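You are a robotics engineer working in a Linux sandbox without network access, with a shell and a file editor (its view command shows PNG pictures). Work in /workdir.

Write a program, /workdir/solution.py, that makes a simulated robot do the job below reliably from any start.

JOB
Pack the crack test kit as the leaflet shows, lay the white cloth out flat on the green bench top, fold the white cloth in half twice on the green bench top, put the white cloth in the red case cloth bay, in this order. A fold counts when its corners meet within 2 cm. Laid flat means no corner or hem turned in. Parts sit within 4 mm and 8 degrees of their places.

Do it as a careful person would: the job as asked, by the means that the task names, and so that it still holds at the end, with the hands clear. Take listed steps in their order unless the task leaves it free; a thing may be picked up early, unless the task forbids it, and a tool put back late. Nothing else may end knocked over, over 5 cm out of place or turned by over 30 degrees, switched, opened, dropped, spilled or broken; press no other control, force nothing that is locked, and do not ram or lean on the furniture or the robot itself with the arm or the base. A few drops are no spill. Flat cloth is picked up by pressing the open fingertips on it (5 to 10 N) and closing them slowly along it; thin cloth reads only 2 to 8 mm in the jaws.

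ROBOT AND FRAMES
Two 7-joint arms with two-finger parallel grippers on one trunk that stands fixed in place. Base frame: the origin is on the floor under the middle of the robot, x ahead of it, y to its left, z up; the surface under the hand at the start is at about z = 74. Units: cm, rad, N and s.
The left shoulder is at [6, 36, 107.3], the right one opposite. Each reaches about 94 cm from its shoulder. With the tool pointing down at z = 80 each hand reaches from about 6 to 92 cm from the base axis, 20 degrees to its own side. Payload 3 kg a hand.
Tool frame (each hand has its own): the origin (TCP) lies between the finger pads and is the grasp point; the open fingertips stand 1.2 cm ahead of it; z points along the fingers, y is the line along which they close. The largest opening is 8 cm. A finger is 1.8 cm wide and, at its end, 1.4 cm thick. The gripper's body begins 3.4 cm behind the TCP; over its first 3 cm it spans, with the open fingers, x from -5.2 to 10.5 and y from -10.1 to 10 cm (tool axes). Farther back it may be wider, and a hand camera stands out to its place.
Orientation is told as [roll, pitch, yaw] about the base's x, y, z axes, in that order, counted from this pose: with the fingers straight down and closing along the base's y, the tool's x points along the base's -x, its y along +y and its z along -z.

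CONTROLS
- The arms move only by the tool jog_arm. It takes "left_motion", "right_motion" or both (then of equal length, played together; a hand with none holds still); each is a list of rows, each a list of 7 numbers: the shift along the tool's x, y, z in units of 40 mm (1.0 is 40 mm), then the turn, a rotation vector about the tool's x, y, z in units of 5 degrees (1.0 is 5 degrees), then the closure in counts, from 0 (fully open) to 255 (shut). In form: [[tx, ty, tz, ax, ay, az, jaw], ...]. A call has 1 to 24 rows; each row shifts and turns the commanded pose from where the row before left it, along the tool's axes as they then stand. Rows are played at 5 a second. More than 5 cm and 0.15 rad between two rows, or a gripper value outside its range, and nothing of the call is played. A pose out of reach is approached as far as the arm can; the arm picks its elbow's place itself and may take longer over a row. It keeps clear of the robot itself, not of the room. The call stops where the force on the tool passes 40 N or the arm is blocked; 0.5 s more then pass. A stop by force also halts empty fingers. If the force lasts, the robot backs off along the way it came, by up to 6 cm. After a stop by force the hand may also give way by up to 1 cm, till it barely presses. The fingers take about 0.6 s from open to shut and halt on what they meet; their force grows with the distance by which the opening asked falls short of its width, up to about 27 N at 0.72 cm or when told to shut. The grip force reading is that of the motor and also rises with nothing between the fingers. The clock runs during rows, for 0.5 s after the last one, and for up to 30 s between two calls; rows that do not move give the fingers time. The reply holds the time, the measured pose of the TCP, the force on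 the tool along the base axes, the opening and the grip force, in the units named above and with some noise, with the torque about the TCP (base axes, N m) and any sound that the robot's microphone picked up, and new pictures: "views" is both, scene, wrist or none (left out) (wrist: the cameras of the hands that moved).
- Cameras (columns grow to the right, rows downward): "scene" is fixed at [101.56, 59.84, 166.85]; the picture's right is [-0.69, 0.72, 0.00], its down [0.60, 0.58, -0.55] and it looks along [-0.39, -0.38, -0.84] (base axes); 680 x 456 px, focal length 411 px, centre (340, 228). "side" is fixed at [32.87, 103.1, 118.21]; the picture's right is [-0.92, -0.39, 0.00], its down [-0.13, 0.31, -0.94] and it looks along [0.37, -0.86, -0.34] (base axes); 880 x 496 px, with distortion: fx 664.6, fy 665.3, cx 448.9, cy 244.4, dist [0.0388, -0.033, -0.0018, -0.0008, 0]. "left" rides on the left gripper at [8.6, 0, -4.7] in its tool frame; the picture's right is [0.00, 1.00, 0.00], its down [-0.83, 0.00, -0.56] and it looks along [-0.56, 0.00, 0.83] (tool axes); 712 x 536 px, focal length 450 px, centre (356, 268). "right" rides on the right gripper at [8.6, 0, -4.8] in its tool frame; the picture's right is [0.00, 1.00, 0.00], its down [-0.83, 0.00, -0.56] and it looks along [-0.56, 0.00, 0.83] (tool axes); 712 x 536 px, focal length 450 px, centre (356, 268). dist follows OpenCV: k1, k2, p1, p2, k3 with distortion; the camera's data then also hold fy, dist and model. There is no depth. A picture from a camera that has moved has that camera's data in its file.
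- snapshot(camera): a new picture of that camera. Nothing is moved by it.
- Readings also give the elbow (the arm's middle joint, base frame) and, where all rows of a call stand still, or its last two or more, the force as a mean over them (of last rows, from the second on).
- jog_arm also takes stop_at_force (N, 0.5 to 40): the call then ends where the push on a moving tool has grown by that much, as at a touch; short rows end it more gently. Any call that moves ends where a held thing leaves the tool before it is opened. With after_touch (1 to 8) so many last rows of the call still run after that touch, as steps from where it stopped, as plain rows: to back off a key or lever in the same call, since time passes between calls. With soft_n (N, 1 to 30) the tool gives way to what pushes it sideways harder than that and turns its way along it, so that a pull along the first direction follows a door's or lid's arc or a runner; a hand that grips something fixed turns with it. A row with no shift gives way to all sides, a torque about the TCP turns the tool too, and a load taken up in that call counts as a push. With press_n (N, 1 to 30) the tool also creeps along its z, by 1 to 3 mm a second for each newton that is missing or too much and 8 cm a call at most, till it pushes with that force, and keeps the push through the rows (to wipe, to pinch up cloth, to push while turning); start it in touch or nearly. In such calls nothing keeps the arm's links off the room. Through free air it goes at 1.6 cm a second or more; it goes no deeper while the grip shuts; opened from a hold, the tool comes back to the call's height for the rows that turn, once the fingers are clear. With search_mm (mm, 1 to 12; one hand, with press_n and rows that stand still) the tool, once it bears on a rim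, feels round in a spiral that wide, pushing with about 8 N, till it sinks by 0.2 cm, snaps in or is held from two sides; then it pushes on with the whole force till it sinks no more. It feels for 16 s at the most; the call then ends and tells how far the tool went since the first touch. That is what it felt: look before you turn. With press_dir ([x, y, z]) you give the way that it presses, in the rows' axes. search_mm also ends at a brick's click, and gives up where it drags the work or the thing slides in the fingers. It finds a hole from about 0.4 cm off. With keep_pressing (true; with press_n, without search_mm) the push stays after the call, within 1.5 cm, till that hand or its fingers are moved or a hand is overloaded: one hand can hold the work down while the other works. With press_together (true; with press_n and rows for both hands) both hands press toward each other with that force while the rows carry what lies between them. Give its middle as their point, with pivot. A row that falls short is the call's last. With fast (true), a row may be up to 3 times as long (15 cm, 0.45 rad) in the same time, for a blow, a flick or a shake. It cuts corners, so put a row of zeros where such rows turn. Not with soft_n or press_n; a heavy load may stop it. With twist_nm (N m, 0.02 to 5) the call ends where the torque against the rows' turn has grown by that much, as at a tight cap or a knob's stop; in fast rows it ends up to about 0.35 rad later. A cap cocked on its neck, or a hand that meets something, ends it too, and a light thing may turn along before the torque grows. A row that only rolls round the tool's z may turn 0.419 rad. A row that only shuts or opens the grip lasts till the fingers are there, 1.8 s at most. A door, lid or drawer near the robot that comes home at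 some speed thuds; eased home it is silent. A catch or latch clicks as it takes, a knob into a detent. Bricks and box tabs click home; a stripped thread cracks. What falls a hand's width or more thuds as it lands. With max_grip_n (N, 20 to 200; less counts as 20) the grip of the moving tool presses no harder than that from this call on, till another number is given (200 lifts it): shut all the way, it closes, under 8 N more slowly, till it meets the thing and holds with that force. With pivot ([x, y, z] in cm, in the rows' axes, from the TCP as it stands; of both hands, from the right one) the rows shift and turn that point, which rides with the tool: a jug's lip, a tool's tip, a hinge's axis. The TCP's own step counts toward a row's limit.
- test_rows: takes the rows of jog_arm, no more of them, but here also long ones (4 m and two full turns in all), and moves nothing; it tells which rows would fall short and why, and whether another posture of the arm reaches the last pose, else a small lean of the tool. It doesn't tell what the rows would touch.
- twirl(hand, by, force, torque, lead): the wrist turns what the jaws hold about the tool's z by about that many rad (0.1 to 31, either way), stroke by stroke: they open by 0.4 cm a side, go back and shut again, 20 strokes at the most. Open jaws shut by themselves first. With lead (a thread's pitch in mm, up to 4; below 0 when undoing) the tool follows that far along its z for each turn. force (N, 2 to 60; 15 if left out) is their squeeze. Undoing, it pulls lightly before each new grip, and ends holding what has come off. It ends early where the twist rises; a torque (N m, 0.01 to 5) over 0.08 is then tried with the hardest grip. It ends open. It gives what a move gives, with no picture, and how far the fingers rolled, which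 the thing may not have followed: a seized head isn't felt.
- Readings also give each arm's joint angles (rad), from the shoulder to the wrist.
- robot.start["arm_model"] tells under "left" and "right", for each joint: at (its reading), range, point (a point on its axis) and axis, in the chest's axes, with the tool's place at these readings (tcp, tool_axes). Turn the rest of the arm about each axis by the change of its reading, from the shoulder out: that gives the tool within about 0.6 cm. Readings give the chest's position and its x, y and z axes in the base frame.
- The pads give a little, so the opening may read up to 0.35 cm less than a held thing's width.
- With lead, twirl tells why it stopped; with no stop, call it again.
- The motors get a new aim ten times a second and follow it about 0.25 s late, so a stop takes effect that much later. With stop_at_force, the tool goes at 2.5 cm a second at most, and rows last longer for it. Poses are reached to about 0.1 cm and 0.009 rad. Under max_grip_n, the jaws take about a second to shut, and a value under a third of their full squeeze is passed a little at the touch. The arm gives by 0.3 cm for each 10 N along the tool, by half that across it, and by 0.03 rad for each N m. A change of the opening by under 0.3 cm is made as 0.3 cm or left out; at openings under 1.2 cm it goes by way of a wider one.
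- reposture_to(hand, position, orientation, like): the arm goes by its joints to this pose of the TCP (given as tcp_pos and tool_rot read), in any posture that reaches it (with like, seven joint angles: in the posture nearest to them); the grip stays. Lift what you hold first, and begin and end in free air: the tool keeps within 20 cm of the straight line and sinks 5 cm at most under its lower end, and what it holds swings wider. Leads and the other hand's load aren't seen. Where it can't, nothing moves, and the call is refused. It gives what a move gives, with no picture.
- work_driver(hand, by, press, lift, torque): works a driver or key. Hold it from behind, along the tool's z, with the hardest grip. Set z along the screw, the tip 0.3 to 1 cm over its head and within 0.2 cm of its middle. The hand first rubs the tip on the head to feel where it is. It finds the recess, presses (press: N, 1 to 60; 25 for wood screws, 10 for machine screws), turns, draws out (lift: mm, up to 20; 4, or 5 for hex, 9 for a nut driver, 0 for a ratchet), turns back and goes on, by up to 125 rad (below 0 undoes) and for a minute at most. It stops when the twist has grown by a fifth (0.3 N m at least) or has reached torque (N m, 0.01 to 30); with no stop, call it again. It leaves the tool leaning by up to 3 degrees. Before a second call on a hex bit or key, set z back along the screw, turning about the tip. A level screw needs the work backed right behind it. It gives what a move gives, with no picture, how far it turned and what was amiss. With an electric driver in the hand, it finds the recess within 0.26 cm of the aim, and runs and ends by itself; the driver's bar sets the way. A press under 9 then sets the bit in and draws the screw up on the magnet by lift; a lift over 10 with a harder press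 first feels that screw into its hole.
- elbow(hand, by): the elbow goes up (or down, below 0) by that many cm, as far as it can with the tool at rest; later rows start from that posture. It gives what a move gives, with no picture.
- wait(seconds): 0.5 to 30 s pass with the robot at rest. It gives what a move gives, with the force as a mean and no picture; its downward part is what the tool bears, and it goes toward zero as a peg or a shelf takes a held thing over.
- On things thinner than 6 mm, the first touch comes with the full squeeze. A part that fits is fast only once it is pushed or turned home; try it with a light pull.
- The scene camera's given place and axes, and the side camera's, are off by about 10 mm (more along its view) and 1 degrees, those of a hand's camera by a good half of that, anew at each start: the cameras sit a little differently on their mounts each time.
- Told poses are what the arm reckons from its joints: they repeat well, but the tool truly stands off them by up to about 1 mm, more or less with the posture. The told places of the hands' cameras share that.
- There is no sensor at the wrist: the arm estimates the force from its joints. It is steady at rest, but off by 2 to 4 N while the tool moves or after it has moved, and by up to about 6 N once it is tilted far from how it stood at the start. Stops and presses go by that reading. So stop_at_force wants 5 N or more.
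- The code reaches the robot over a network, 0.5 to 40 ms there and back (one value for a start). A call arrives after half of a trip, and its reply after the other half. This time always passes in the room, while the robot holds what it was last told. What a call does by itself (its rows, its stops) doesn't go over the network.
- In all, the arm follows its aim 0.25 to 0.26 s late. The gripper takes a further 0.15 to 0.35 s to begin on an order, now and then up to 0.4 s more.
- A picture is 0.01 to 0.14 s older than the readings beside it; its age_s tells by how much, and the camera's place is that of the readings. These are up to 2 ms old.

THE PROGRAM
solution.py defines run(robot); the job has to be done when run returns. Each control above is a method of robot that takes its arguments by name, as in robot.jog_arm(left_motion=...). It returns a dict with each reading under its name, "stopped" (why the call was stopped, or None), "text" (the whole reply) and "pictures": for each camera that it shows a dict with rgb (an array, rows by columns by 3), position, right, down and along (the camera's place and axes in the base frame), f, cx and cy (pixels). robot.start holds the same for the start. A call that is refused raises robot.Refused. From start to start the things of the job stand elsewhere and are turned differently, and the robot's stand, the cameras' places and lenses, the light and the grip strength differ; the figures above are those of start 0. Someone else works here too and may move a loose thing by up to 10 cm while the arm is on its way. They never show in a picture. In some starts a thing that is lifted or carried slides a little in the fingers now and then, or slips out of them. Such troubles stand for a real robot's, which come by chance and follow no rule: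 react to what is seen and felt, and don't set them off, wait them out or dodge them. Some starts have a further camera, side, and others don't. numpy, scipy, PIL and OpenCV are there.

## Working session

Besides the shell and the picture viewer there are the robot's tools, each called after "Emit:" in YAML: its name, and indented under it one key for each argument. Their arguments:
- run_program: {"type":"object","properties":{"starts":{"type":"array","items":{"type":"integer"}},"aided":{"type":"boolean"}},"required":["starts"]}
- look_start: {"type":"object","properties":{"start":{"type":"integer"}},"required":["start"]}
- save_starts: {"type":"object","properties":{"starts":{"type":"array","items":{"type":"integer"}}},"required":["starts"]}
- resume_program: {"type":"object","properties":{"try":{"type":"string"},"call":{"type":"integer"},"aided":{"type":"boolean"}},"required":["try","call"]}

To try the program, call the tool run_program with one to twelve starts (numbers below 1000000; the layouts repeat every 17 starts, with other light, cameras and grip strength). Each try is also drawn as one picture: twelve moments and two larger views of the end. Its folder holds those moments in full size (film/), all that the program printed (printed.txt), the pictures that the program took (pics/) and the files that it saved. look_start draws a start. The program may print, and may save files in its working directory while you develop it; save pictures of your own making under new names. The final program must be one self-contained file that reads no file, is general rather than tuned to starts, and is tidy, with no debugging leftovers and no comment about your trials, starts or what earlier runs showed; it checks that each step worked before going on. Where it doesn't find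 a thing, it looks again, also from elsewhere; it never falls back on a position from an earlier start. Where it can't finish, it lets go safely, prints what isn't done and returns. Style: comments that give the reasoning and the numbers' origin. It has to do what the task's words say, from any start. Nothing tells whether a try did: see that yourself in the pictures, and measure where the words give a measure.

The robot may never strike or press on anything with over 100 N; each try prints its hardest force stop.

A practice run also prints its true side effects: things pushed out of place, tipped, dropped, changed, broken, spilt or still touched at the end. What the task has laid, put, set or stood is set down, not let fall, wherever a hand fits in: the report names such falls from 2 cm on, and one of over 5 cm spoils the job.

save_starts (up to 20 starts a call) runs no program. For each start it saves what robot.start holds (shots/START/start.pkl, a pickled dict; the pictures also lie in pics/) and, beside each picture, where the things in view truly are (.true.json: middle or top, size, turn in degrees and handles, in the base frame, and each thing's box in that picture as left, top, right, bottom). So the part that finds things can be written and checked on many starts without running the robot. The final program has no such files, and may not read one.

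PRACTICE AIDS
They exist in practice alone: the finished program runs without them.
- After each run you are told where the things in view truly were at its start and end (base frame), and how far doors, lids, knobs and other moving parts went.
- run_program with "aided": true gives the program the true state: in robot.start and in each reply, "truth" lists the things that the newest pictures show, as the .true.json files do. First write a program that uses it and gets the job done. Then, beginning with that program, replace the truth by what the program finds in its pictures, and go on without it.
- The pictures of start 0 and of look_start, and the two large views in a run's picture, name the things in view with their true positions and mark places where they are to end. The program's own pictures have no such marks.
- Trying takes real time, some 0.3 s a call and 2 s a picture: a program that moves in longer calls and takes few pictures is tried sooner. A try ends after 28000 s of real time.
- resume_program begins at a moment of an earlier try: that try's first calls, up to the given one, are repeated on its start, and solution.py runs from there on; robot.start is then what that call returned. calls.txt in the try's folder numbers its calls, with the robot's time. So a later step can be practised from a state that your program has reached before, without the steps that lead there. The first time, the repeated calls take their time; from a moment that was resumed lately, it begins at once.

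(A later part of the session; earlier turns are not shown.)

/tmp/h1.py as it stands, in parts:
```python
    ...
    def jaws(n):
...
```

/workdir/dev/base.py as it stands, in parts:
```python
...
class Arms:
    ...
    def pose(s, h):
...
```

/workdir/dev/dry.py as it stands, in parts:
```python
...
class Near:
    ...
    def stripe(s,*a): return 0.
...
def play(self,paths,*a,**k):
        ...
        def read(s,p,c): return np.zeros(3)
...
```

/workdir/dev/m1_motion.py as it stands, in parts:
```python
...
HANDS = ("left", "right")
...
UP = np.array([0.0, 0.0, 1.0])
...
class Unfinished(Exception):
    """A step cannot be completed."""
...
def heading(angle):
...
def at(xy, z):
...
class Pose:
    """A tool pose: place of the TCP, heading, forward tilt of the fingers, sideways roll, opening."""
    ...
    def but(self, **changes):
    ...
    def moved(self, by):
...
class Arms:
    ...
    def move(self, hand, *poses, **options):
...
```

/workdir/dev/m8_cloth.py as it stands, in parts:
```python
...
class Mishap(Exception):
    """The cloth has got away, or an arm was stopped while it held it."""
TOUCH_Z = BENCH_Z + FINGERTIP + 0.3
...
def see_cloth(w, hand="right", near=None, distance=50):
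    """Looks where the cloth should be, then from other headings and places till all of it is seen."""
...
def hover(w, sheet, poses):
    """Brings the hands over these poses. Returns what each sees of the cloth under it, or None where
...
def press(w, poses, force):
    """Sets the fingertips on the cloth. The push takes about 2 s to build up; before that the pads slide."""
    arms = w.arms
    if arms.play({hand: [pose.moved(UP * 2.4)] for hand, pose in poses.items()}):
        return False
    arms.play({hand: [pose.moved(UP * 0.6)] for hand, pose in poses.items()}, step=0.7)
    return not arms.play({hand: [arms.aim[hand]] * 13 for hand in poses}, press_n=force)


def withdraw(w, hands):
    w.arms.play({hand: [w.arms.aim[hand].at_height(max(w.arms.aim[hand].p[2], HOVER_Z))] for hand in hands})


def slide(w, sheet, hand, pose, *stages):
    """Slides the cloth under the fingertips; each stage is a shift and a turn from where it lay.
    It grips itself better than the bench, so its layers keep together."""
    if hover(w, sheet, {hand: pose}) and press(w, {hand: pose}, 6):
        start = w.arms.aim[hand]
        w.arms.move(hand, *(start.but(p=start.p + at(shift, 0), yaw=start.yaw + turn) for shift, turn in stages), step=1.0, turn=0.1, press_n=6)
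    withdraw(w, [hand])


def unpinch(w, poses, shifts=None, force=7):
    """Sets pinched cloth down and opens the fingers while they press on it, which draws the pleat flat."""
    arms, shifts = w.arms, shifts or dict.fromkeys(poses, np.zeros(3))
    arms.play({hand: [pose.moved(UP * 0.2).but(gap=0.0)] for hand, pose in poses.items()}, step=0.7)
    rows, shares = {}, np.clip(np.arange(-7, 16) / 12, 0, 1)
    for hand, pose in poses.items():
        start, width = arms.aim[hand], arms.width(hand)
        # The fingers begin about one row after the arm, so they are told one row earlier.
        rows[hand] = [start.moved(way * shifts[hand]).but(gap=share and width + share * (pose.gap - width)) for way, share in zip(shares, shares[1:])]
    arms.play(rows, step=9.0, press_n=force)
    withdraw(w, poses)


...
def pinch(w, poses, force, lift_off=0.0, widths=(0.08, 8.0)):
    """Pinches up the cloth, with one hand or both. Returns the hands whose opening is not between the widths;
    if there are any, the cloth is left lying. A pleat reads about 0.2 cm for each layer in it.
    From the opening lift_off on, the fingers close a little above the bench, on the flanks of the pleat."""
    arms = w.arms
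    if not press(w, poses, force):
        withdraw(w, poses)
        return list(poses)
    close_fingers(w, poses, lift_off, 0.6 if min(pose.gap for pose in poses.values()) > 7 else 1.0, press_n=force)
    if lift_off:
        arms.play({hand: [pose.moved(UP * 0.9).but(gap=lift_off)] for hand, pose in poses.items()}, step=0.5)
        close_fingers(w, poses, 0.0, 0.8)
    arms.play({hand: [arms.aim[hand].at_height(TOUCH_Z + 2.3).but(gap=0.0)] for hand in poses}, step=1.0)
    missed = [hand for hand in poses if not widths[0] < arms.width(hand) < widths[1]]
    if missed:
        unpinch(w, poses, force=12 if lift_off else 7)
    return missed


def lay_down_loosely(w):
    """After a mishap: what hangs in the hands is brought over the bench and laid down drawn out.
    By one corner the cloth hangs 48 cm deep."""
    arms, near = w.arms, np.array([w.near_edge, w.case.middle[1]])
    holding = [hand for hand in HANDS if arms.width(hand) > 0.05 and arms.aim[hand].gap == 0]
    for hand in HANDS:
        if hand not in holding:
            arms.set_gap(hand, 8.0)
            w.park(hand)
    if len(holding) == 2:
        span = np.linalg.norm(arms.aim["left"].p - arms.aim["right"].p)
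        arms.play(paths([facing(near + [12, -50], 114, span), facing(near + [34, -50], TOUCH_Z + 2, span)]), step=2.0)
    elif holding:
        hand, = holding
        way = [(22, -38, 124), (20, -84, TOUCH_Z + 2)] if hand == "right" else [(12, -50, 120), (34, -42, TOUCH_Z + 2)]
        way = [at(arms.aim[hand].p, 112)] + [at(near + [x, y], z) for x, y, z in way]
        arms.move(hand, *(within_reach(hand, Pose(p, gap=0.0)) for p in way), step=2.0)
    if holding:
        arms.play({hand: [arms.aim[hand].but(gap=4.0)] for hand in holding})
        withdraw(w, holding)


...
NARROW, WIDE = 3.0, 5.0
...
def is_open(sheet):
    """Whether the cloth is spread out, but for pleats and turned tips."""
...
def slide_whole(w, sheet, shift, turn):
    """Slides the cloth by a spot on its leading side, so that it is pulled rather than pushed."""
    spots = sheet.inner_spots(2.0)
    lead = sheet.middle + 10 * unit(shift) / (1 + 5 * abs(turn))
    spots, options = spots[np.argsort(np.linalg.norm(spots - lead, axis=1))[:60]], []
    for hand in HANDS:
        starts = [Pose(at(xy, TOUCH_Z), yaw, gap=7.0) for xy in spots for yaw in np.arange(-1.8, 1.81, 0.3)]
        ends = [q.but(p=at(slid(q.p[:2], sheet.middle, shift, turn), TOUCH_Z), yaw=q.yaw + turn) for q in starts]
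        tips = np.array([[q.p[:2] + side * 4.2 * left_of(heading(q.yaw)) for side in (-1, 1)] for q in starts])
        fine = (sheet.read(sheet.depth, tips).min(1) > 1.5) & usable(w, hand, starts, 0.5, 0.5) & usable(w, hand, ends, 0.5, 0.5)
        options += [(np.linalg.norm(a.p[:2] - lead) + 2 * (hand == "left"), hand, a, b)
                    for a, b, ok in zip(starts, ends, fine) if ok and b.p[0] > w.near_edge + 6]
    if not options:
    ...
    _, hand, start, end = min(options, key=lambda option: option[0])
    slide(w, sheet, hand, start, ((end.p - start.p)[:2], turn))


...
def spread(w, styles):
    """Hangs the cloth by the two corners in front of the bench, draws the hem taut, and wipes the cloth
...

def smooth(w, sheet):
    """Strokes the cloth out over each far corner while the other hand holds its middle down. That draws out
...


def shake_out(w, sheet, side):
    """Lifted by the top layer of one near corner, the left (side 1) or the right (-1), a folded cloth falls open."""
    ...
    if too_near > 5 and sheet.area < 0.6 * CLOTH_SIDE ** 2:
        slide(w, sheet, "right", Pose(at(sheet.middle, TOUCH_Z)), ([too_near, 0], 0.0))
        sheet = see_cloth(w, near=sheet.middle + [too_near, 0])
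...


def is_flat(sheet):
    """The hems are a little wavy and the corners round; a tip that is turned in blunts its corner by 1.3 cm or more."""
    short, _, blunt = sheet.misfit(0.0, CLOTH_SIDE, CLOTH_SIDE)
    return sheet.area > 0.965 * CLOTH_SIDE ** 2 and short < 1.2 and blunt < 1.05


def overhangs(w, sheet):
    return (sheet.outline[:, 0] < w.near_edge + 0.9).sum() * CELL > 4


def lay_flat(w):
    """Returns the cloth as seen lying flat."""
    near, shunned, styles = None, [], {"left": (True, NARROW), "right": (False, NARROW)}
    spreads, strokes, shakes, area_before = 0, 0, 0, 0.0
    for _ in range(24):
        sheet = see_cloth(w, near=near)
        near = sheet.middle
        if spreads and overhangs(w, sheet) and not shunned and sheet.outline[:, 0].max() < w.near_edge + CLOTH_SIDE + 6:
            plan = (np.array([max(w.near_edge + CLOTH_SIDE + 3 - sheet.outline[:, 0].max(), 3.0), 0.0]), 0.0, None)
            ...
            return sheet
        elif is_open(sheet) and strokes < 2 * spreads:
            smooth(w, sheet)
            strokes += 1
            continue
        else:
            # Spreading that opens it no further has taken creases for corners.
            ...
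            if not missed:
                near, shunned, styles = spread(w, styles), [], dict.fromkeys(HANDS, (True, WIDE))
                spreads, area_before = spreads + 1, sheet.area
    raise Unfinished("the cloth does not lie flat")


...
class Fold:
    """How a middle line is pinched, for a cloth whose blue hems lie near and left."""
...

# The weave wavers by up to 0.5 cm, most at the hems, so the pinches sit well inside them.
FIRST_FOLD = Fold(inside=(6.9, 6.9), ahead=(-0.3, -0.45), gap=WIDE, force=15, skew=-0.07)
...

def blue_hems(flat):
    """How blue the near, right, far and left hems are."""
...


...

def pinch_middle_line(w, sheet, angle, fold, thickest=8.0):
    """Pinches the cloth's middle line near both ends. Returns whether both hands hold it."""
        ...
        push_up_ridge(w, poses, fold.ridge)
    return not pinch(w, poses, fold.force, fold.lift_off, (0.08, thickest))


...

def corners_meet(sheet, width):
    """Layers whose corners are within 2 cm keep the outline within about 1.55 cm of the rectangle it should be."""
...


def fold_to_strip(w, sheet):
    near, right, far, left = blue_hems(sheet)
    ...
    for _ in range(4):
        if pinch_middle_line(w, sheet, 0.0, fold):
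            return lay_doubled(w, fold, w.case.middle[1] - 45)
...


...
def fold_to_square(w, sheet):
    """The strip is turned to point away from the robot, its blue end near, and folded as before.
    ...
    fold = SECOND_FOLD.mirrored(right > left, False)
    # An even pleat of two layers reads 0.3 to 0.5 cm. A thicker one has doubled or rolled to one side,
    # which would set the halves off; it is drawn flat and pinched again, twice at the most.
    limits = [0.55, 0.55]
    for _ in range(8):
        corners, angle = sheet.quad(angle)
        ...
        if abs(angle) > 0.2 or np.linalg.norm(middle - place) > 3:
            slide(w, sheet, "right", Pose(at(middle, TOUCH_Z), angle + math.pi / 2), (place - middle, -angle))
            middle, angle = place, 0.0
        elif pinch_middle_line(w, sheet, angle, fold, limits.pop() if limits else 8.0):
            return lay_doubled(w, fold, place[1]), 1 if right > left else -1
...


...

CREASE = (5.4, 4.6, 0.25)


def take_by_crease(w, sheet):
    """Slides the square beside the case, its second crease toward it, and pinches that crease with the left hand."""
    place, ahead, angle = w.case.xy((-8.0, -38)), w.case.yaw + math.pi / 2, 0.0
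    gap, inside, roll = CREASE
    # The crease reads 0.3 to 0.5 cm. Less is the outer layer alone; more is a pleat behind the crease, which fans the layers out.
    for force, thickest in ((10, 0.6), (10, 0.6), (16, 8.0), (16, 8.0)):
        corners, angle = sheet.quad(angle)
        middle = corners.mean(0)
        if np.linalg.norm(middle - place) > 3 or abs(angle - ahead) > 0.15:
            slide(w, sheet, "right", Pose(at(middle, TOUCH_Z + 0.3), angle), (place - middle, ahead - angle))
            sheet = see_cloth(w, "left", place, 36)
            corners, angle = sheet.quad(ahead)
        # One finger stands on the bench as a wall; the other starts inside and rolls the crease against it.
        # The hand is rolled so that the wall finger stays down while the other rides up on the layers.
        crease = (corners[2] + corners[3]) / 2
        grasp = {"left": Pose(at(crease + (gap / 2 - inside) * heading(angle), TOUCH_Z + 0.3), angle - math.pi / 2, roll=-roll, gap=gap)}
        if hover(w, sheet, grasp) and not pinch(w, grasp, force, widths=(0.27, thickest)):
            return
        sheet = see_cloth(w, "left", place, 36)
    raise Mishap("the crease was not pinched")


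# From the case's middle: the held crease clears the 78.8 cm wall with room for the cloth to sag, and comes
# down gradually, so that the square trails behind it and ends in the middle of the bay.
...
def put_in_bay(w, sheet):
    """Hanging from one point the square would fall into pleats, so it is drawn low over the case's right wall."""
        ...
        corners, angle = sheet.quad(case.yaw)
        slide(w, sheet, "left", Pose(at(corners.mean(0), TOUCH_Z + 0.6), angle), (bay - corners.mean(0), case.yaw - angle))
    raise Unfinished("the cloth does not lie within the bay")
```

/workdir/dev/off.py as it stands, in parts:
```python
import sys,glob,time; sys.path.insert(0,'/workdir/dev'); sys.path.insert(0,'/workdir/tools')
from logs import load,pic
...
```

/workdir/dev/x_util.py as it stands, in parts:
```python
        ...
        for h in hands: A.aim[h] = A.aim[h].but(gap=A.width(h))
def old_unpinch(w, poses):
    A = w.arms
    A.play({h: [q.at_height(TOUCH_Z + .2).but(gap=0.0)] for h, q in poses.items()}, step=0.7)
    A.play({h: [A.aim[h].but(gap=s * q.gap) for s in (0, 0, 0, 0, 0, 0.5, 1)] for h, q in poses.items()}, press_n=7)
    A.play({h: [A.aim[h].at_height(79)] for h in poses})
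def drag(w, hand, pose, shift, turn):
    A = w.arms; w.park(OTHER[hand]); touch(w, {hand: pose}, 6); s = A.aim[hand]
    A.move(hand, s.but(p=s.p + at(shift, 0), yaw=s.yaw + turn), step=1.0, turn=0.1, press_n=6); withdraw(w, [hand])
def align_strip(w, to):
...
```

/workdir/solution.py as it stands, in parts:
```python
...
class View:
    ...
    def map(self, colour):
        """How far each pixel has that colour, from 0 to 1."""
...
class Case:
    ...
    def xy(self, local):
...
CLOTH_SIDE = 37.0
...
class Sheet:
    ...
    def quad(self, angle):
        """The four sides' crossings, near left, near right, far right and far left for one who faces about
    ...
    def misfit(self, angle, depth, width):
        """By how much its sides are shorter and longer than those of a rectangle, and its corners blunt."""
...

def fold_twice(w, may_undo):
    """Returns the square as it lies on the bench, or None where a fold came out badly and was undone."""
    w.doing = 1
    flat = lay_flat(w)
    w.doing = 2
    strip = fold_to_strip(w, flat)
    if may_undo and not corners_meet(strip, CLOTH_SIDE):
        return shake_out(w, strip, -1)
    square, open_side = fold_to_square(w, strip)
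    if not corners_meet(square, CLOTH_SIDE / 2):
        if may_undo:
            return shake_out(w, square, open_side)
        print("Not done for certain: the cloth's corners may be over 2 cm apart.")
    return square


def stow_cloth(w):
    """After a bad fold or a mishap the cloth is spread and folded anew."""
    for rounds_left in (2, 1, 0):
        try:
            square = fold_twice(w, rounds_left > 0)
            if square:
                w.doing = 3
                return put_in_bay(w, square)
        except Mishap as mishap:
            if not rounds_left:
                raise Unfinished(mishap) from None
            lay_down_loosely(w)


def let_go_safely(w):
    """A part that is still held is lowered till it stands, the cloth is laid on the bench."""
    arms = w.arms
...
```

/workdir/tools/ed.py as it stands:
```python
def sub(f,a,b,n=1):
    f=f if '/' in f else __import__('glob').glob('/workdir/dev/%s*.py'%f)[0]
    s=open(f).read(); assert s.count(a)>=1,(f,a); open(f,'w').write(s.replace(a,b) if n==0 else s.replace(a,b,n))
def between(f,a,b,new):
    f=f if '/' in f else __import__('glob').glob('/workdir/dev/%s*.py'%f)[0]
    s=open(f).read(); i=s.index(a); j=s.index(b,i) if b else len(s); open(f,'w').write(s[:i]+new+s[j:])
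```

```bash
cd /workdir && cp dev/m8_cloth.py m8_072.bak && python3 - <<'E'
import sys; sys.path.insert(0,'/workdir/tools')
from ed import *
between('m8','def smooth(w, sheet):','def shake_out','')
between('m8','def is_flat(sheet):','def overhangs','''def is_flat(sheet):
    """The hems are a little wavy and the corners round. The cloth bends no tighter than about 2.3 cm, so a hem
    that is turned in shortens a side by that much, and a tip that is turned in blunts its corner by 1.6 cm."""
    if sheet.area < 0.96 * CLOTH_SIDE ** 2:
        return False
    short, _, blunt = sheet.misfit(0.0, CLOTH_SIDE, CLOTH_SIDE)
    return short < 1.6 and blunt < 1.3


''')
sub('m8','''        elif is_open(sheet) and strokes < 2 * spreads:
            smooth(w, sheet)
            strokes += 1
            continue
''','')
sub('m8','spreads, strokes, shakes, area_before = 0, 0, 0, 0.0\n    for _ in range(24):','shakes, area_before = 0, 0.0\n    for _ in range(16):')
sub('m8','if spreads and overhangs(w, sheet)','if area_before and overhangs(w, sheet)')
sub('m8','''                near, shunned, styles = spread(w, styles), [], dict.fromkeys(HANDS, (True, WIDE))
                spreads, area_before = spreads + 1, sheet.area
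''','''                near, shunned, styles, area_before = spread(w, styles), [], dict.fromkeys(HANDS, (True, WIDE)), sheet.area
''')
sub('m8','''    """Returns the cloth as seen lying flat."""''','''    """Slides the cloth till two corners of one hem can be pinched, and spreads it by them, as often as it takes.
    A hand that misses tries another way of pinching. Returns the cloth as seen lying flat."""''')
sub('m8','def unpinch(w, poses, shifts=None, force=7):','def unpinch(w, poses, shifts=None):')
sub('m8','press_n=force)\n    withdraw(w, poses)\n\n\ndef close_fingers','press_n=7)\n    withdraw(w, poses)\n\n\ndef close_fingers')
sub('m8','unpinch(w, poses, force=12 if lift_off else 7)','unpinch(w, poses)')
sub('m8','''    arms.play({hand: [pose.moved(UP * 0.2).but(gap=0.0)] for hand, pose in poses.items()}, step=0.7)''',
'''    arms.play({hand: [pose.moved(UP * max(pose.p[2] - TOUCH_Z, 0) * 2 + UP * 0.2).but(gap=0.0)] for hand, pose in poses.items()}, step=0.7)''') if False else None
sub('m8','''        way = [(22, -38, 124), (20, -84, TOUCH_Z + 2)] if hand == "right" else [(12, -50, 120), (34, -42, TOUCH_Z + 2)]''',
'''        out = max(22, 56 - w.near_edge)
        way = [(out, -38, 124), (out, -84, TOUCH_Z + 2)] if hand == "right" else [(12, -50, 120), (34, -42, TOUCH_Z + 2)]''')
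sub('m8','angle, fold, thickest=8.0):','angle, fold):')
sub('m8','fold.lift_off, (0.08, thickest))','fold.lift_off)')
sub('m8','''    # An even pleat of two layers reads 0.3 to 0.5 cm. A thicker one has doubled or rolled to one side,
    # which would set the halves off; it is drawn flat and pinched again, twice at the most.
    limits = [0.55, 0.55]
    for _ in range(8):''','''    for _ in range(7):''')
sub('m8',', fold, limits.pop() if limits else 8.0):',', fold):')
between('m8','# The weave wavers by','def blue_hems','''# The weave wavers by up to 0.5 cm, most at the hems, so the pinches sit well inside them. The cloth bends most
# easily along the near border of the 0.85 cm stripe. The weave is also a little askew, which would leave the far
# half 0.4 cm off the near one; closing at a slant shifts the halves by the opening times that slant.
FIRST_FOLD = Fold(inside=(6.9, 6.9), ahead=(-0.3, -0.45), gap=WIDE, force=15, skew=-0.05)
# Two layers need the widest opening. The first crease is a stiff tube that buckles askew, so that hand keeps
# 4.4 cm off it; the hands are then 12.6 cm apart, which takes more splay.
SECOND_FOLD = Fold(inside=(4.4, 1.5), ahead=(-0.2, -0.4), gap=7.95, force=11, skew=0.05, splay=0.3, ridge=2.6, lift_off=3.4)


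''')
between('m8','def corners_meet(','def fold_to_strip','''def fold_is_true(sheet, width):
    """Whether the outline is the rectangle it should be. Round creases and wavy hems alone put it off by up to
    2.3 cm, so only a fold that is plainly askew is told from a good one."""
    return max(sheet.misfit(0.0, CLOTH_SIDE / 2, width)) < 2.5


''')
between('m8','CREASE = (5.4','# From the case\'s middle','''def take_by_crease(w, sheet):
    """Slides the square beside the case, its second crease toward it, and pinches that crease with the left hand."""
    place, ahead, angle, gap = w.case.xy((-8.0, -38)), w.case.yaw + math.pi / 2, 0.0, 5.4
    # The crease reads 0.3 to 0.5 cm in the jaws. Less is the outer layer alone; more is a pleat behind the crease,
    # which fans the layers out. Later attempts press harder and are less choosy.
    for force, widths in ((10, (0.27, 0.6)), (12, (0.27, 8.0)), (16, (0.27, 8.0)), (16, (0.08, 8.0))):
        corners, angle = sheet.quad(angle)
        middle = corners.mean(0)
        if np.linalg.norm(middle - place) > 3 or abs(angle - ahead) > 0.15:
            slide(w, sheet, "right", Pose(at(middle, TOUCH_Z + 0.3), angle), (place - middle, ahead - angle))
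            sheet = see_cloth(w, "left", place, 36)
            corners, angle = sheet.quad(ahead)
        # One finger stands on the bench as a wall; the other starts 4.6 cm in and rolls the crease against it.
        # The hand is rolled by the 1.2 cm that this finger stands higher.
        crease = (corners[2] + corners[3]) / 2
        grasp = {"left": Pose(at(crease + (gap / 2 - 4.6) * heading(angle), TOUCH_Z + 0.3), angle - math.pi / 2, roll=-1.2 / gap, gap=gap)}
        if hover(w, sheet, grasp) and not pinch(w, grasp, force, widths=widths):
            return
        sheet = see_cloth(w, "left", place, 36)
    raise Mishap("the crease was not pinched")


''')
sub('m8','''    arms.play({hand: [pose.moved(UP * 0.2).but(gap=0.0)] for hand, pose in poses.items()}, step=0.7)''',
'''    # The fingertips stop short of the top layer by 0.2 cm, and by 1 cm over a stack, which bunches under them.
    arms.play({hand: [pose.moved(UP * (1.0 if pose.p[2] > TOUCH_Z + 0.2 else 0.2)).but(gap=0.0)] for hand, pose in poses.items()}, step=0.7)''')
sub('m8','def slide(w, sheet, hand, pose, *stages):\n    """Slides the cloth under the fingertips; each stage is a shift and a turn from where it lay.\n    It grips','def slide(w, sheet, hand, pose, shift, turn):\n    """Slides and turns the cloth under the fingertips.\n    It grips')
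sub('m8','w.arms.move(hand, *(start.but(p=start.p + at(shift, 0), yaw=start.yaw + turn) for shift, turn in stages), step','w.arms.move(hand, start.but(p=start.p + at(shift, 0), yaw=start.yaw + turn), step')
sub('m8','start, ((end.p - start.p)[:2], turn))','start, end.p - start.p, turn)')
sub('m8','([too_near, 0], 0.0))','[too_near, 0], 0.0)')
sub('m8','(place - middle, -angle))','place - middle, -angle)')
sub('m8','(place - middle, ahead - angle))','place - middle, ahead - angle)')
sub('m8','(bay - corners.mean(0), case.yaw - angle))','bay - corners.mean(0), case.yaw - angle)')
sub('m8','''    """Slides and turns the cloth under the fingertips.
    It grips itself better than the bench, so its layers keep together."""''','''    """Slides and turns the cloth under the fingertips. It grips itself better than the bench, so its layers keep together."""''')
between('m9','def fold_twice','def let_go_safely','''def fold_twice(w, may_undo):
    """Returns the square as it lies on the bench, or None where a fold came out askew and was undone."""
    w.doing = 1
    flat = lay_flat(w)
    w.doing = 2
    strip = fold_to_strip(w, flat)
    if may_undo and not fold_is_true(strip, CLOTH_SIDE):
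        return shake_out(w, strip, -1)
    square, open_side = fold_to_square(w, strip)
    if not fold_is_true(square, CLOTH_SIDE / 2):
        if may_undo:
            return shake_out(w, square, open_side)
        print("Not done: the corners of the folded cloth do not meet.")
    return square


def stow_cloth(w):
    """After a fold that is askew, or a mishap, the cloth is spread and folded anew."""
    reason = None
    for attempt in range(3):
        try:
            square = fold_twice(w, may_undo=attempt == 0)
            if square:
                w.doing = 3
                return put_in_bay(w, square)
        except Mishap as mishap:
            reason = mishap
            lay_down_loosely(w)
    raise Unfinished(reason)


''')
s=open('dev/m1_motion.py').read()
if not s.startswith('"""'):
    open('dev/m1_motion.py','w').write('''"""Packs the crack test kit, lays the cloth flat, folds it twice and puts it in the case's bay.

Case and parts are found by fitting models of their shapes to the hand cameras' pictures. Each part is looked at
in the fingers, lowered into its pocket by feel and looked at again. The cloth is hung by two corners and wiped
over the bench's edge to lay it flat; hung by its middle line and wiped over the edge again, it lies folded.

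Lengths are in cm, angles in rad, forces in N, all in the base frame unless told otherwise.
"""
'''+s)
s=open('dev/dry.py').read()
s=s.replace('corners_meet','fold_is_true'); open('dev/dry.py','w').write(s)
E
cat dev/m[0-9]*_*.py > solution.py; python3 -c "import solution"; grep -n "slide(" solution.py; python3 -m pyflakes solution.py 2>&1 | head; python3 - <<'E'
import ast,re
src=open('/workdir/solution.py').read(); t=ast.parse(src)
names=[n.name for n in ast.walk(t) if isinstance(n,(ast.FunctionDef,ast.ClassDef))]+[x.id for n in t.body if isinstance(n,ast.Assign) for tg in n.targets for x in ast.walk(tg) if isinstance(x,ast.Name)]
print('unused',[n for n in set(names) if len(re.findall(r'\b'+n+r'\b',src))<2 and not n.startswith('__')])
print(len(src.split('\n')),max(map(len,src.split('\n'))))
E
timeout 200 python3 dev/dry.py "[0]" | uniq | head
```

```text
1565:def slide(w, sheet, hand, pose, shift, turn):
1753:    slide(w, sheet, hand, start, end.p - start.p, turn)
1818:        slide(w, sheet, "right", Pose(at(sheet.middle, TOUCH_Z)), [too_near, 0], 0.0)
1996:            slide(w, sheet, "right", Pose(at(middle, TOUCH_Z), angle + math.pi / 2), place - middle, -angle)
2020:            slide(w, sheet, "right", Pose(at(middle, TOUCH_Z + 0.3), angle), place - middle, ahead - angle)
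2052:        slide(w, sheet, "left", Pose(at(corners.mean(0), TOUCH_Z + 0.6), angle), bay - corners.mean(0), case.yaw - angle)
python3.13: No module named pyflakes
unused ['would_reach', 'shifted']
2123 158
0 case [60.5 35. ] line 34.0 -54.0 place [ 22.5 -38. ]
  rows 1634.0
```

```bash
cd /workdir && cat dev/m6_pack.py; grep -nE '^\s*#' dev/m[2-5]_*.py | cut -d: -f3- | cut -c1-170
```

```text
# ---------------------------------------------------------------- packing

# How much wider than a part the fingers open to come down over it.
ROOM = 1.6


def rated(w, hand, kind, poses):
    """Those of the poses on a part that the arm can take up and rise from, each with its cost."""
    postures = Postures(hand, poses)
    clearance = postures.clearance([other.column for other in w.others(kind)] + w.leaflet)
    usable = (postures.spare > 0) & (Postures(hand, [q.moved(UP * 12) for q in poses]).spare > 0)
    usable &= (postures.clearance(w.case.columns) > 0.1) & (clearance > 0.3)
    return [(3 * max(0, 2 - room) ** 2 + 0.3 * abs(q.yaw - bearing_of(q.p - SHOULDER[hand])), q)
            for q, room, ok in zip(poses, clearance, usable) if ok]


def grasps(w, hand, part, tilt, gap):
    """The usable hand poses on a part, with their cost. tilt is the fingers' tilt when the part stands."""
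    kind = part.kind
    # The gripper's body begins 3.4 cm behind the TCP; the part's upper rim stays 0.3 cm short of it.
    depth = min(kind.depth - 0.5 * abs(math.sin(tilt)), (3.1 - max(kind.width / 2, min(kind.half_length, 2.4)) * abs(math.sin(tilt))) / math.cos(tilt))
    p = part.foot + part.axes[:, 2] * (kind.height - depth)
    if not part.upright:
        # A lying part is taken with the hand leaning over its top, so that a forward swing stands it up.
        yaws = math.atan2(part.axes[1, 2], part.axes[0, 2]) + 2 * math.pi * np.arange(-1, 2)
        tilt, p = max(tilt - math.pi / 2, -0.8), p + UP * max(1.75 - kind.width / 2, 0)
    elif kind.half_length:
        yaws = part.yaw + math.pi * np.arange(-2, 3)
    else:
        yaws = np.arange(-4.1, 4.1, 0.2)
    # The fingertips stay above the bench, and in a pocket above the foam.
    floor = part.foot[2] + (part.sunk if part.upright else -kind.radius)
    p[2] = max(p[2], floor + 0.35 + FINGERTIP * math.cos(tilt) + 0.9 * abs(math.sin(tilt)))
    return rated(w, hand, kind, [Pose(p, yaw, tilt, gap=gap) for yaw in yaws])


def plan_transfer(w, hand, part, goal):
    """The cheapest (cost, pose to take the part, pose to put it at the goal), or None.
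    Tilt costs, since it lowers the wrist and the camera toward the other parts."""
    best = None
    # A squat part rights itself from a small lean, so it needs less than the whole quarter turn.
    stand_up = np.arange(0.55 if part.kind.height < 5 else 0.8, 1.3, 0.1)
    for tilt in sorted(np.arange(-3, 7) * 0.15, key=abs) if part.upright else stand_up:
        if best and 2 * abs(tilt) > best[0]:
            break
        takes, puts = grasps(w, hand, part, tilt, part.kind.width + ROOM), grasps(w, hand, goal, tilt, part.kind.width + 0.8)
        options = [(a + b + 0.3 * abs(take.yaw - put.yaw) + 2 * abs(tilt) + 0.3 * (tilt < 0), take, put) for a, take in takes for b, put in puts]
        best = min(options + ([best] if best else []), key=lambda option: option[0], default=None)
    return best


def free_spot(w, kind):
    """The part standing on bare bench beside the case, well away from the others."""
    spots = np.array([at(w.case.xy(xy), BENCH_Z) for xy in lattice(np.arange(-12, 13, 2.0), np.arange(-42, -23, 2.0))])
    around = np.vstack([circle(radius, 0, np.arange(12) * math.pi / 6)[0] for radius in (2, 4.5)])
    bare = agreement(w.overview, lambda eye: [("bench", spots[:, None] + around)])[0]
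    room = np.min([column.distance(spots) for column in w.obstacles(kind.name)], axis=0)
    merit = np.minimum(room, 12) + 30 * bare - 0.15 * np.linalg.norm(spots[:, :2] - w.case.xy((-2, -30)), axis=1)
    return Part(kind, spots[merit.argmax()], np.eye(3))


def carried_along(part, before, after):
    """The part after the frame (origin, axes) that holds it has moved."""
    turn = after[1] @ before[1].T
    return replace(part, foot=after[0] + turn @ (part.foot - before[0]), axes=turn @ part.axes, sunk=0.0)


def find_in_fingers(view, expected, gain, may_swing):
    """The held part in the picture, and its support. It may have slid down, or, taken lying, swung
    between the pads; that is believed only where the support is better by the given gain."""
    hand, fit = view.hand_pose, lambda part: part.fitted([view], (0.15, 0.15, 0.3, 0.01, 0.01, 0.03), reaches=(0.4, 0.2, 0.1))
    unmoved, support = fit(expected)
    if support < 0.85:
        guesses = [replace(expected, foot=expected.foot - UP * slide) for slide in (0.8, 1.5, 2.2, 2.9) if slide < expected.kind.depth + 1]
        guesses += [carried_along(expected, (hand.p, np.eye(3)), (hand.p, Rotation.from_rotvec(swing * hand.axes[:, 1]).as_matrix()))
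                    for swing in (-0.45, -0.3, -0.15, 0.15, 0.3, 0.45) if may_swing]
        moved, its_support = max(map(fit, guesses), key=lambda found: found[1])
        if its_support > max(support + gain, FOUND if may_swing else SURE) and (may_swing or np.linalg.norm((moved.foot - expected.foot)[:2]) < 0.6):
            return moved, its_support
    return unmoved, support


def let_go(w, hand, gap):
    """Opens the fingers and draws them straight up."""
    w.arms.set_gap(hand, min(gap, 8.0))
    w.arms.move(hand, w.arms.aim[hand].moved(UP * 6), step=2)


def take(w, hand, part, grasp):
    """Takes the part, looking at it twice on the way down. Returns it as held and that view, or None."""
    arms, kind, width = w.arms, part.kind, grasp.gap - ROOM
    hover = grasp.moved(UP * 6).but(gap=8.0)
    if w.go(hand, hover):
        return None
    seen, support = part.fitted([w.look(hand)], screens=w.others(kind), reaches=(1.0, 0.5, 0.25, 0.1))
    if support < FOUND or np.linalg.norm(seen.foot - part.foot) > 1.3:
        return None
    w.parts[kind.name] = seen
    if kind.half_length or not part.upright:
        turn = seen.axes @ part.axes.T
        grasp = grasp.but(p=seen.foot + turn @ (grasp.p - part.foot), yaw=grasp.yaw + bearing_of(turn[:, 0]))
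    else:
        grasp = grasp.moved(seen.foot - part.foot)
    if arms.move(hand, grasp.moved(UP * 4.5), grasp, step=1.5, stop_at_force=8):
        arms.move(hand, hover)
        return None
    again, support = seen.fitted([w.look(hand)], (0.3, 0.3, 0, 0, 0, 0), w.others(kind), (0.4, 0.2, 0.1))
    if support < 0.3 or np.linalg.norm(again.foot - seen.foot) > 0.6:
        arms.move(hand, hover)
        return None
    arms.set_gap(hand, 0.0)
    down = arms.measured(hand)
    if abs(arms.width(hand) - width) < 0.5 and not arms.move(hand, grasp.but(gap=0.0).moved(UP * (3 + part.sunk)), step=1):
        view = w.look(hand)
        expected = carried_along(seen, (down.p, down.axes), (view.hand_pose.p, view.hand_pose.axes))
        held, support = find_in_fingers(view, expected, 0.1, not part.upright)
        if support > 0.3 and (not part.upright or np.linalg.norm(held.foot - expected.foot) < 0.7):
            return held, view
    # It is not held as it should be: it goes back down before the fingers open.
    if arms.width(hand) > 1:
        arms.move(hand, grasp.but(gap=0.0), step=0.25, stop_at_force=6)
    let_go(w, hand, width + 2.5)
    return None


def pose_for(held, hand_pose, foot, pose):
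    """The pose, turned as given, that brings the held part's foot there."""
    return pose.but(p=foot - pose.axes @ hand_pose.axes.T @ (held.foot - hand_pose.p), gap=0.0)


# A pocket leaves a part 0.1 to 0.15 cm of play. Where it meets the rim, it is tried in rings around the aim.
TRIAL_OFFSETS = [np.zeros(3)] + [at(radius * heading(math.pi + 2 * math.pi * step / count), 0)
                                 for radius, count in ((0.22, 6), (0.45, 9)) for step in sorted(range(count), key=lambda i: min(i, count - i))]


def lower_into(w, hand, held, hand_pose, goal, put):
    """Lowers the held part from above the goal. Returns whether it went in."""
    arms = w.arms
    seated = pose_for(held, hand_pose, goal.foot, put).p[2]
    # Down to the floor, or as far as the fingertips may go.
    lowest, over = max(seated - 0.3, put.p[2] - 0.1 if goal.sunk else 0.0), seated + goal.sunk + 0.5
    for offset in TRIAL_OFFSETS:
        arms.move(hand, pose_for(held, hand_pose, goal.foot + offset, put).at_height(over), step=1.2, stop_at_force=6)
        # The joints stick by about 0.1 cm, which is all the play there is, so the readings close the loop.
        for _ in range(3):
            now = arms.measured(hand)
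            error = at(pose_for(held, hand_pose, goal.foot + offset, now).p - now.p, 0)
            if np.linalg.norm(error) < 0.06:
                break
            arms.move(hand, arms.aim[hand].moved(0.7 * error))
        arms.move(hand, arms.aim[hand].at_height(lowest), step=0.25, stop_at_force=6)
        # A part that has slid a little in the fingers reaches the floor early.
        reached = arms.measured(hand).p[2]
        if not goal.sunk or reached < max(seated + 1.4, lowest + 0.25):
            return True
        over = reached + 0.6
        arms.move(hand, arms.aim[hand].at_height(over))
        if arms.width(hand) < 1:
            break
    return False


def transfer(w, hand, part, goal, grasp, put):
    """Takes the part and sets it at the goal. Returns whether it is seen there afterwards."""
    arms, kind = w.arms, part.kind
    taken = take(w, hand, part, grasp)
    if not taken:
        return False
    held, view = taken
    for _ in range(4):
        pose = view.hand_pose
        # The hand makes up for how the part leans or is turned in it.
        own = carried_along(held, (pose.p, pose.axes), (pose.p, put.axes))
        lean = math.atan2(own.axes[:2, 2] @ heading(put.yaw), own.axes[2, 2])
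        put = put.but(tilt=put.tilt + lean * (abs(lean) > 0.03 and kind.height > 5),
                      yaw=put.yaw + wrap(goal.yaw - own.yaw, math.pi) * bool(kind.half_length))
        # 3 cm over the rim the pocket shows in front of the part, and a slide does no harm.
        over = pose_for(held, pose, goal.foot + UP * (goal.sunk + 3), put)
        corners = np.vstack([rectangle(max(kind.half_length, kind.radius), kind.radius, z, 3)[0] for z in (0, kind.height / 2)])
        load = (held.foot + corners @ held.axes.T - pose.p) @ pose.axes
        stopped = w.travel(hand, over, load, without=kind.name)
        if arms.width(hand) < 1:
            let_go(w, hand, 8.0)
            return False
        if stopped:
            arms.move(hand, arms.aim[hand].moved(UP * 4))
        before, view = view, w.look(hand)
        held = carried_along(held, before.frame(), view.frame())
        seen, support = find_in_fingers(view, held, 0.15, not part.upright)
        slipped = np.linalg.norm(seen.foot - held.foot) > 0.9 and support > (SURE if part.upright else FOUND)
        if slipped:
            held = seen
        if stopped or slipped:
            continue
        if goal.sunk:
            case, support = w.case.fitted([view], w.others(kind) + [held])
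            if support < 0.4:
                break
            if support > 0.7:
                goal = replace(goal, foot=at(case.xy(w.pockets[kind.name]), Case.FLOOR))
        if lower_into(w, hand, held, view.hand_pose, goal, put):
            let_go(w, hand, kind.width + 0.8)
            w.parts[kind.name] = goal
            return is_there(goal, [w.look(hand)], w.others(kind))
        break
    # It does not go in, or the case is not where it was: the part is stood on the bench again.
    spot, put = free_spot(w, kind), put.but(gap=0.0)
    w.travel(hand, pose_for(held, view.hand_pose, spot.foot + UP * 3, put), load, without=kind.name)
    lower_into(w, hand, held, view.hand_pose, spot, put)
    let_go(w, hand, kind.width + ROOM)
    w.parts[kind.name] = spot
    w.follow_case()
    return False


def brush_moves(w, brush, spot, swing):
    """The ways to take the fallen brush to the spot while the hand swings from this tilt one way to the same
    the other way. It is held 1.9 cm off its middle, for the camera to clear the bench at the forward tilt.
    Each is (cost, hand, pose to take it, pose to put it, the brush then), the cheapest first."""
    kind, (length, across, top) = brush.kind, brush.axes.T
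    on_end, on_side, options = abs(length[2]) > 0.7, abs(across[2]) > 0.7, []
    middle, width = (brush.foot + top * kind.height / 2, kind.height) if on_side else (brush.foot + top * (kind.height - 1.0), kind.width)
    if on_end:
        ways, tilt, heights = [(-top, UP), (top, UP)][:1 if swing else 2], swing, (kind.half_length + 1.9, kind.height - 1.0)
    else:
        # The fingertips' corners reach 1.5 cm below the TCP.
        ways, tilt, heights = [(length, length), (-length, -length)], -swing, (1.75, kind.half_length + 1.9)
        middle[2] += 1.75 - (kind.radius if on_side else 1.0)
    for hand in HANDS:
        takes = [Pose(middle + 1.9 * off, bearing_of(ahead) + turns * 2 * math.pi, tilt, gap=width + ROOM) for ahead, off in ways for turns in (-1, 0, 1)]
        puts = rated(w, hand, kind, [Pose(at(spot, BENCH_Z + heights[swing > 0]), yaw, -tilt, gap=width + ROOM) for yaw in np.arange(-3.0, 3.1, 0.3)])
        options += [(a + b + 0.3 * abs(take.yaw - put.yaw), hand, take, put, carried_along(brush, (take.p, take.axes), (put.p, put.axes)))
                    for a, take in rated(w, hand, kind, takes) for b, put in puts]
    return sorted(options, key=lambda option: option[0])


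def turn_brush(w, brush):
    """A fallen brush is too long to be taken by its ends, so it is righted by quarter turns about the pads'
    axis: it is stood on its end, then laid on its bristles. Where it lies badly for that, it is first set
    down better, or slid clear under the fingertips."""
    arms, kind, spot = w.arms, brush.kind, free_spot(w, brush.kind).foot[:2]
    swings, plain = (brush_moves(w, brush, spot, swing) for swing in (math.pi / 4, 0.0))
    leading_on = (move for move in swings or plain if move[-1].upright or brush_moves(w, move[-1], spot, math.pi / 4))
    move = next(leading_on, swings[0] if swings else None)
    if not move:
        return rub(w, brush, [7 * unit(spot - brush.column.middle)])
    _, hand, grasp, put, turned = move
    if take(w, hand, brush, grasp):
        w.travel(hand, put.moved(UP * 3).but(gap=0.0), (brush.balls - grasp.p) @ grasp.axes, without=kind.name, margin=4.0)
        arms.move(hand, put.moved(-UP * 0.3).but(gap=0.0), step=0.25, stop_at_force=6)
        let_go(w, hand, put.gap + 1)
        w.parts[kind.name] = turned


def rub(w, part, shifts):
    """Sets the shut fingers on a low part, if a hand can get at it, and takes them through these level shifts."""
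    top = at(part.column.middle, part.column.top + FINGERTIP)
    poses = [Pose(top, yaw, tilt, gap=0.0) for yaw in np.arange(-3.0, 3.1, 0.2) for tilt in (0.0, 0.3, 0.6)]
    options = [(cost + 4 * pose.tilt, hand, pose) for hand in HANDS for cost, pose in rated(w, hand, part.kind, poses)]
    if not options or part.column.top > BENCH_Z + 9:
        return
    arms, (_, hand, pose) = w.arms, min(options, key=lambda option: option[0])
    if not w.go(hand, pose.moved(UP * 3)):
        arms.move(hand, pose.moved(-UP), step=0.25, stop_at_force=6)
        arms.move(hand, *(arms.aim[hand].moved(at(shift, 0)) for shift in shifts), step=0.4, press_n=6)
        arms.move(hand, arms.aim[hand].moved(UP * 6))


def find_again(w, kind):
    """After a mishap a part may be near where it was last, in its pocket, or anywhere else."""
    def look(part):
        return [w.look_at("left", part.foot[:2], 36, yaw) for yaw in (-0.3, -1.5)]

    last, home, others = w.parts[kind.name], w.home(kind), w.others(kind)
    for part in [last, home] if last.upright and not last.sunk else [home]:
        views = look(part)
        if not part.sunk:
            part = part.fitted(views, screens=others, reaches=(1.0, 0.5, 0.25, 0.1))[0]
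        elif kind.half_length and is_perched(part, views, others):
            # It drops in when it is rubbed to and fro along its pocket.
            rub(w, part, np.outer([1.0, -1.0, 0.0], heading(part.yaw)))
            views = look(part)
        if is_there(part, views, others):
            w.parts[kind.name] = part
            return
    w.find_parts([part.kind for part in w.parts.values() if not part.sunk or part.kind == kind])


def pack_part(w, kind):
    for _ in range(12):
        part, goal, hand = w.parts[kind.name], w.home(kind), "left"
        if part.sunk:
            return
        if kind.half_length and not part.upright:
            turn_brush(w, part)
            find_again(w, kind)
            continue
        plan = plan_transfer(w, hand, part, goal) if part.upright else None
        if not plan or plan[0] > 5:
            # From an awkward place, or lying, it is first stood where the left hand can take it well.
            spot = free_spot(w, kind)
            relays = [(plan_transfer(w, either, part, spot), either) for either in HANDS]
            relays = [(relay[0], relay, either) for relay, either in relays if relay and (not plan or relay[0] < plan[0] - 2)]
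            if relays and (not part.upright or np.linalg.norm(spot.foot - part.foot) > 4):
                (_, plan, hand), goal = min(relays, key=lambda relay: relay[0]), spot
            if not plan:
                rub(w, part, [7 * unit(spot.foot[:2] - part.column.middle)])
        if not plan or not transfer(w, hand, part, goal, *plan[1:]):
            find_again(w, kind)
    raise Unfinished(f"the {kind.name} is not in its pocket")


def is_gone(part, view):
    """Whether the picture shows bare bench where the part should be."""
    low, high, *_ = part.kind.sections[0]
    spots = part.foot + np.outer(np.linspace(low + 0.5, high - 0.5, 5), part.axes[:, 2])
    return view.read(view.project(spots), "bench").mean() > 0.5


def pack(w):
    for _ in range(3):
        for kind in KINDS:
            loose = [part for part in w.parts.values() if not part.sunk]
            if 0 < len(loose) < len(KINDS):
                # Someone may have moved a part meanwhile.
                view = w.look_at("left", np.mean([part.foot[:2] for part in loose], axis=0), 46, -1.3)
                if any(is_gone(part, view) for part in loose):
                    w.find_parts([part.kind for part in loose])
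            pack_part(w, kind)
        views = w.follow_case()
        for kind in KINDS:
            if not is_there(w.home(kind), views, w.others(kind)):
                find_again(w, kind)
        if all(part.sunk for part in w.parts.values()):
            return
    raise Unfinished("the parts do not stay in their pockets")
# ---------------------------------------------------------------- reach and clearance
# The rigid part of the hand in the tool frame: body, connector, camera with its bracket.
            # Upper arm (32.7) and forearm (39.3) form a triangle; the forearm's axis is 0.21 rad steeper.
            # The wrist's hinge is square to forearm and fingers. It stays level when they are in line.
        # Margins in cm (a rad counts 10): elbow stretched or folded, the last joint's ends, wrist bent
        # too far either way, and a hinge that stands on end.
        # Balls that cover the wrist, its housing (13 cm to the arm's left) and the forearm.
# ---------------------------------------------------------------- pictures
# Colours as ranges of (red - green, blue - green, brightness), in logarithms and counted from the
# bench top in the same picture, which takes out the light's and the camera's cast.
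# How the logarithms of red, green and blue change from any background to a thing of that colour.
        # A warm or cool cast trades red for blue, but their sum stays near -0.42 on the bench and -0.08 on the cloth.
        # A slope of 4 grey levels a pixel stands out of the grain; of two edges the nearer is preferred.
# ---------------------------------------------------------------- the kit
# In the leaflet's order. The sizes here and in Case were measured in the hand cameras' pictures.
        # Of the brush, the block and the tufts unless the other covers them, and spots 1.1 cm off its upright faces.
        # A turned part is taken in axes whose x points away from the eye.
    # A part with a wide foot lies with its top a little low.
    # The two arms' reckonings differ by 1 to 2 mm. Unless the case may give that much, the mount is fitted 1 cm off.
# ---------------------------------------------------------------- the workplace
# The joints there with the elbow up; the arms are mirror images, so one list does for both.
# Where the hand camera looks, from the case's middle, and with which heading.
# The shares of a thing's edges that must show for it to count as found, and for a doubtful fit to be believed.
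# Until the parts are found, anything as tall as a can may stand anywhere.
```

```bash
cd /workdir && grep -n "would_reach\|def shifted\|shifted(\|def opened\|def paths" dev/m*_*.py && python3 - <<'E'
import re
for f,name in (('dev/m1_motion.py','would_reach'),('dev/m8_cloth.py','shifted')):
    s=open(f).read()
    i=s.index('def '+name)
    print(s[i-10:i+900]); print('-------')
E
```

```text
dev/m1_motion.py:160:    def would_reach(self, paths):
dev/m8_cloth.py:59:def opened(poses, gap):
dev/m8_cloth.py:63:def shifted(poses, by):
dev/m8_cloth.py:67:def paths(stations):
None

    def would_reach(self, paths):
        steps = self._steps(paths, 400.0, 10.0)
        return "fall short" not in self.robot.test_rows(**{hand + "_motion": self._rows(hand, steps) for hand in paths})["text"]

    def twist(self, hand):
        """How far the upper arm has rolled from elbow up, or the forearm beyond the 0.7 rad that sideways leans need.
        The arm lets both drift to keep other joints off their ends."""
        joints = self.reply[hand + "_joint angles"]
        return max(abs(joints[2]), abs(joints[4]) - 0.7)

    def reposture(self, hand, pose, like):
        try:
            self.reply = self.robot.reposture_to(hand=hand, position=pose.p.tolist(), orientation=[pose.roll, -pose.tilt, pose.yaw], like=like)
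        except self.robot.Refused:
            return
        self.aim[hand] = pose.but(gap=self.aim[hand].gap)
        self._follow(hand, self.measured(hand))

   
-------
tems()}


def shifted(poses, by):
    return {hand: pose.moved(np.array(by)) for hand, pose in poses.items()}


def paths(stations):
    return {hand: [poses[hand] for poses in stations] for hand in stations[0]}


def carry(w, stations, step, **options):
    """Takes the hands that hold the cloth through these poses."""
    stopped = w.arms.play(paths(stations), step=step, **options)
    if (stopped and "stop_at_force" not in options) or min(map(w.arms.width, stations[0])) < 0.05:
        raise Mishap(stopped)
    return stopped


def close_up(w, view, xy, z=BENCH_Z + 0.2):
    """The cloth within 7 cm of xy."""
    return Sheet([view], np.maximum(xy - 7, (w.near_edge + 0.3, -999)), xy + 7, z)


def hover(w, sheet, poses):
    """Brings the hands over these poses. Returns what each sees of the cloth under it, or None where
    one was stopped or the cloth has been moved since it was seen."""
    f
-------
```

```bash
cd /workdir && python3 - <<'E'
s=open('dev/m1_motion.py').read()
i=s.index('    def would_reach'); j=s.index('    def twist')
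open('dev/m1_motion.py','w').write(s[:i]+s[j:])
s=open('dev/m8_cloth.py').read()
i=s.index('def shifted'); j=s.index('def paths')
open('dev/m8_cloth.py','w').write(s[:i]+s[j:])
E
cat dev/m[0-9]*_*.py > solution.py && python3 -c "import solution" && wc -l solution.py && (python3 -m pyflakes solution.py 2>&1 | head) ; grep -n "shifted\|would_reach" solution.py
```

```text
2114 solution.py
python3.13: No module named pyflakes
```

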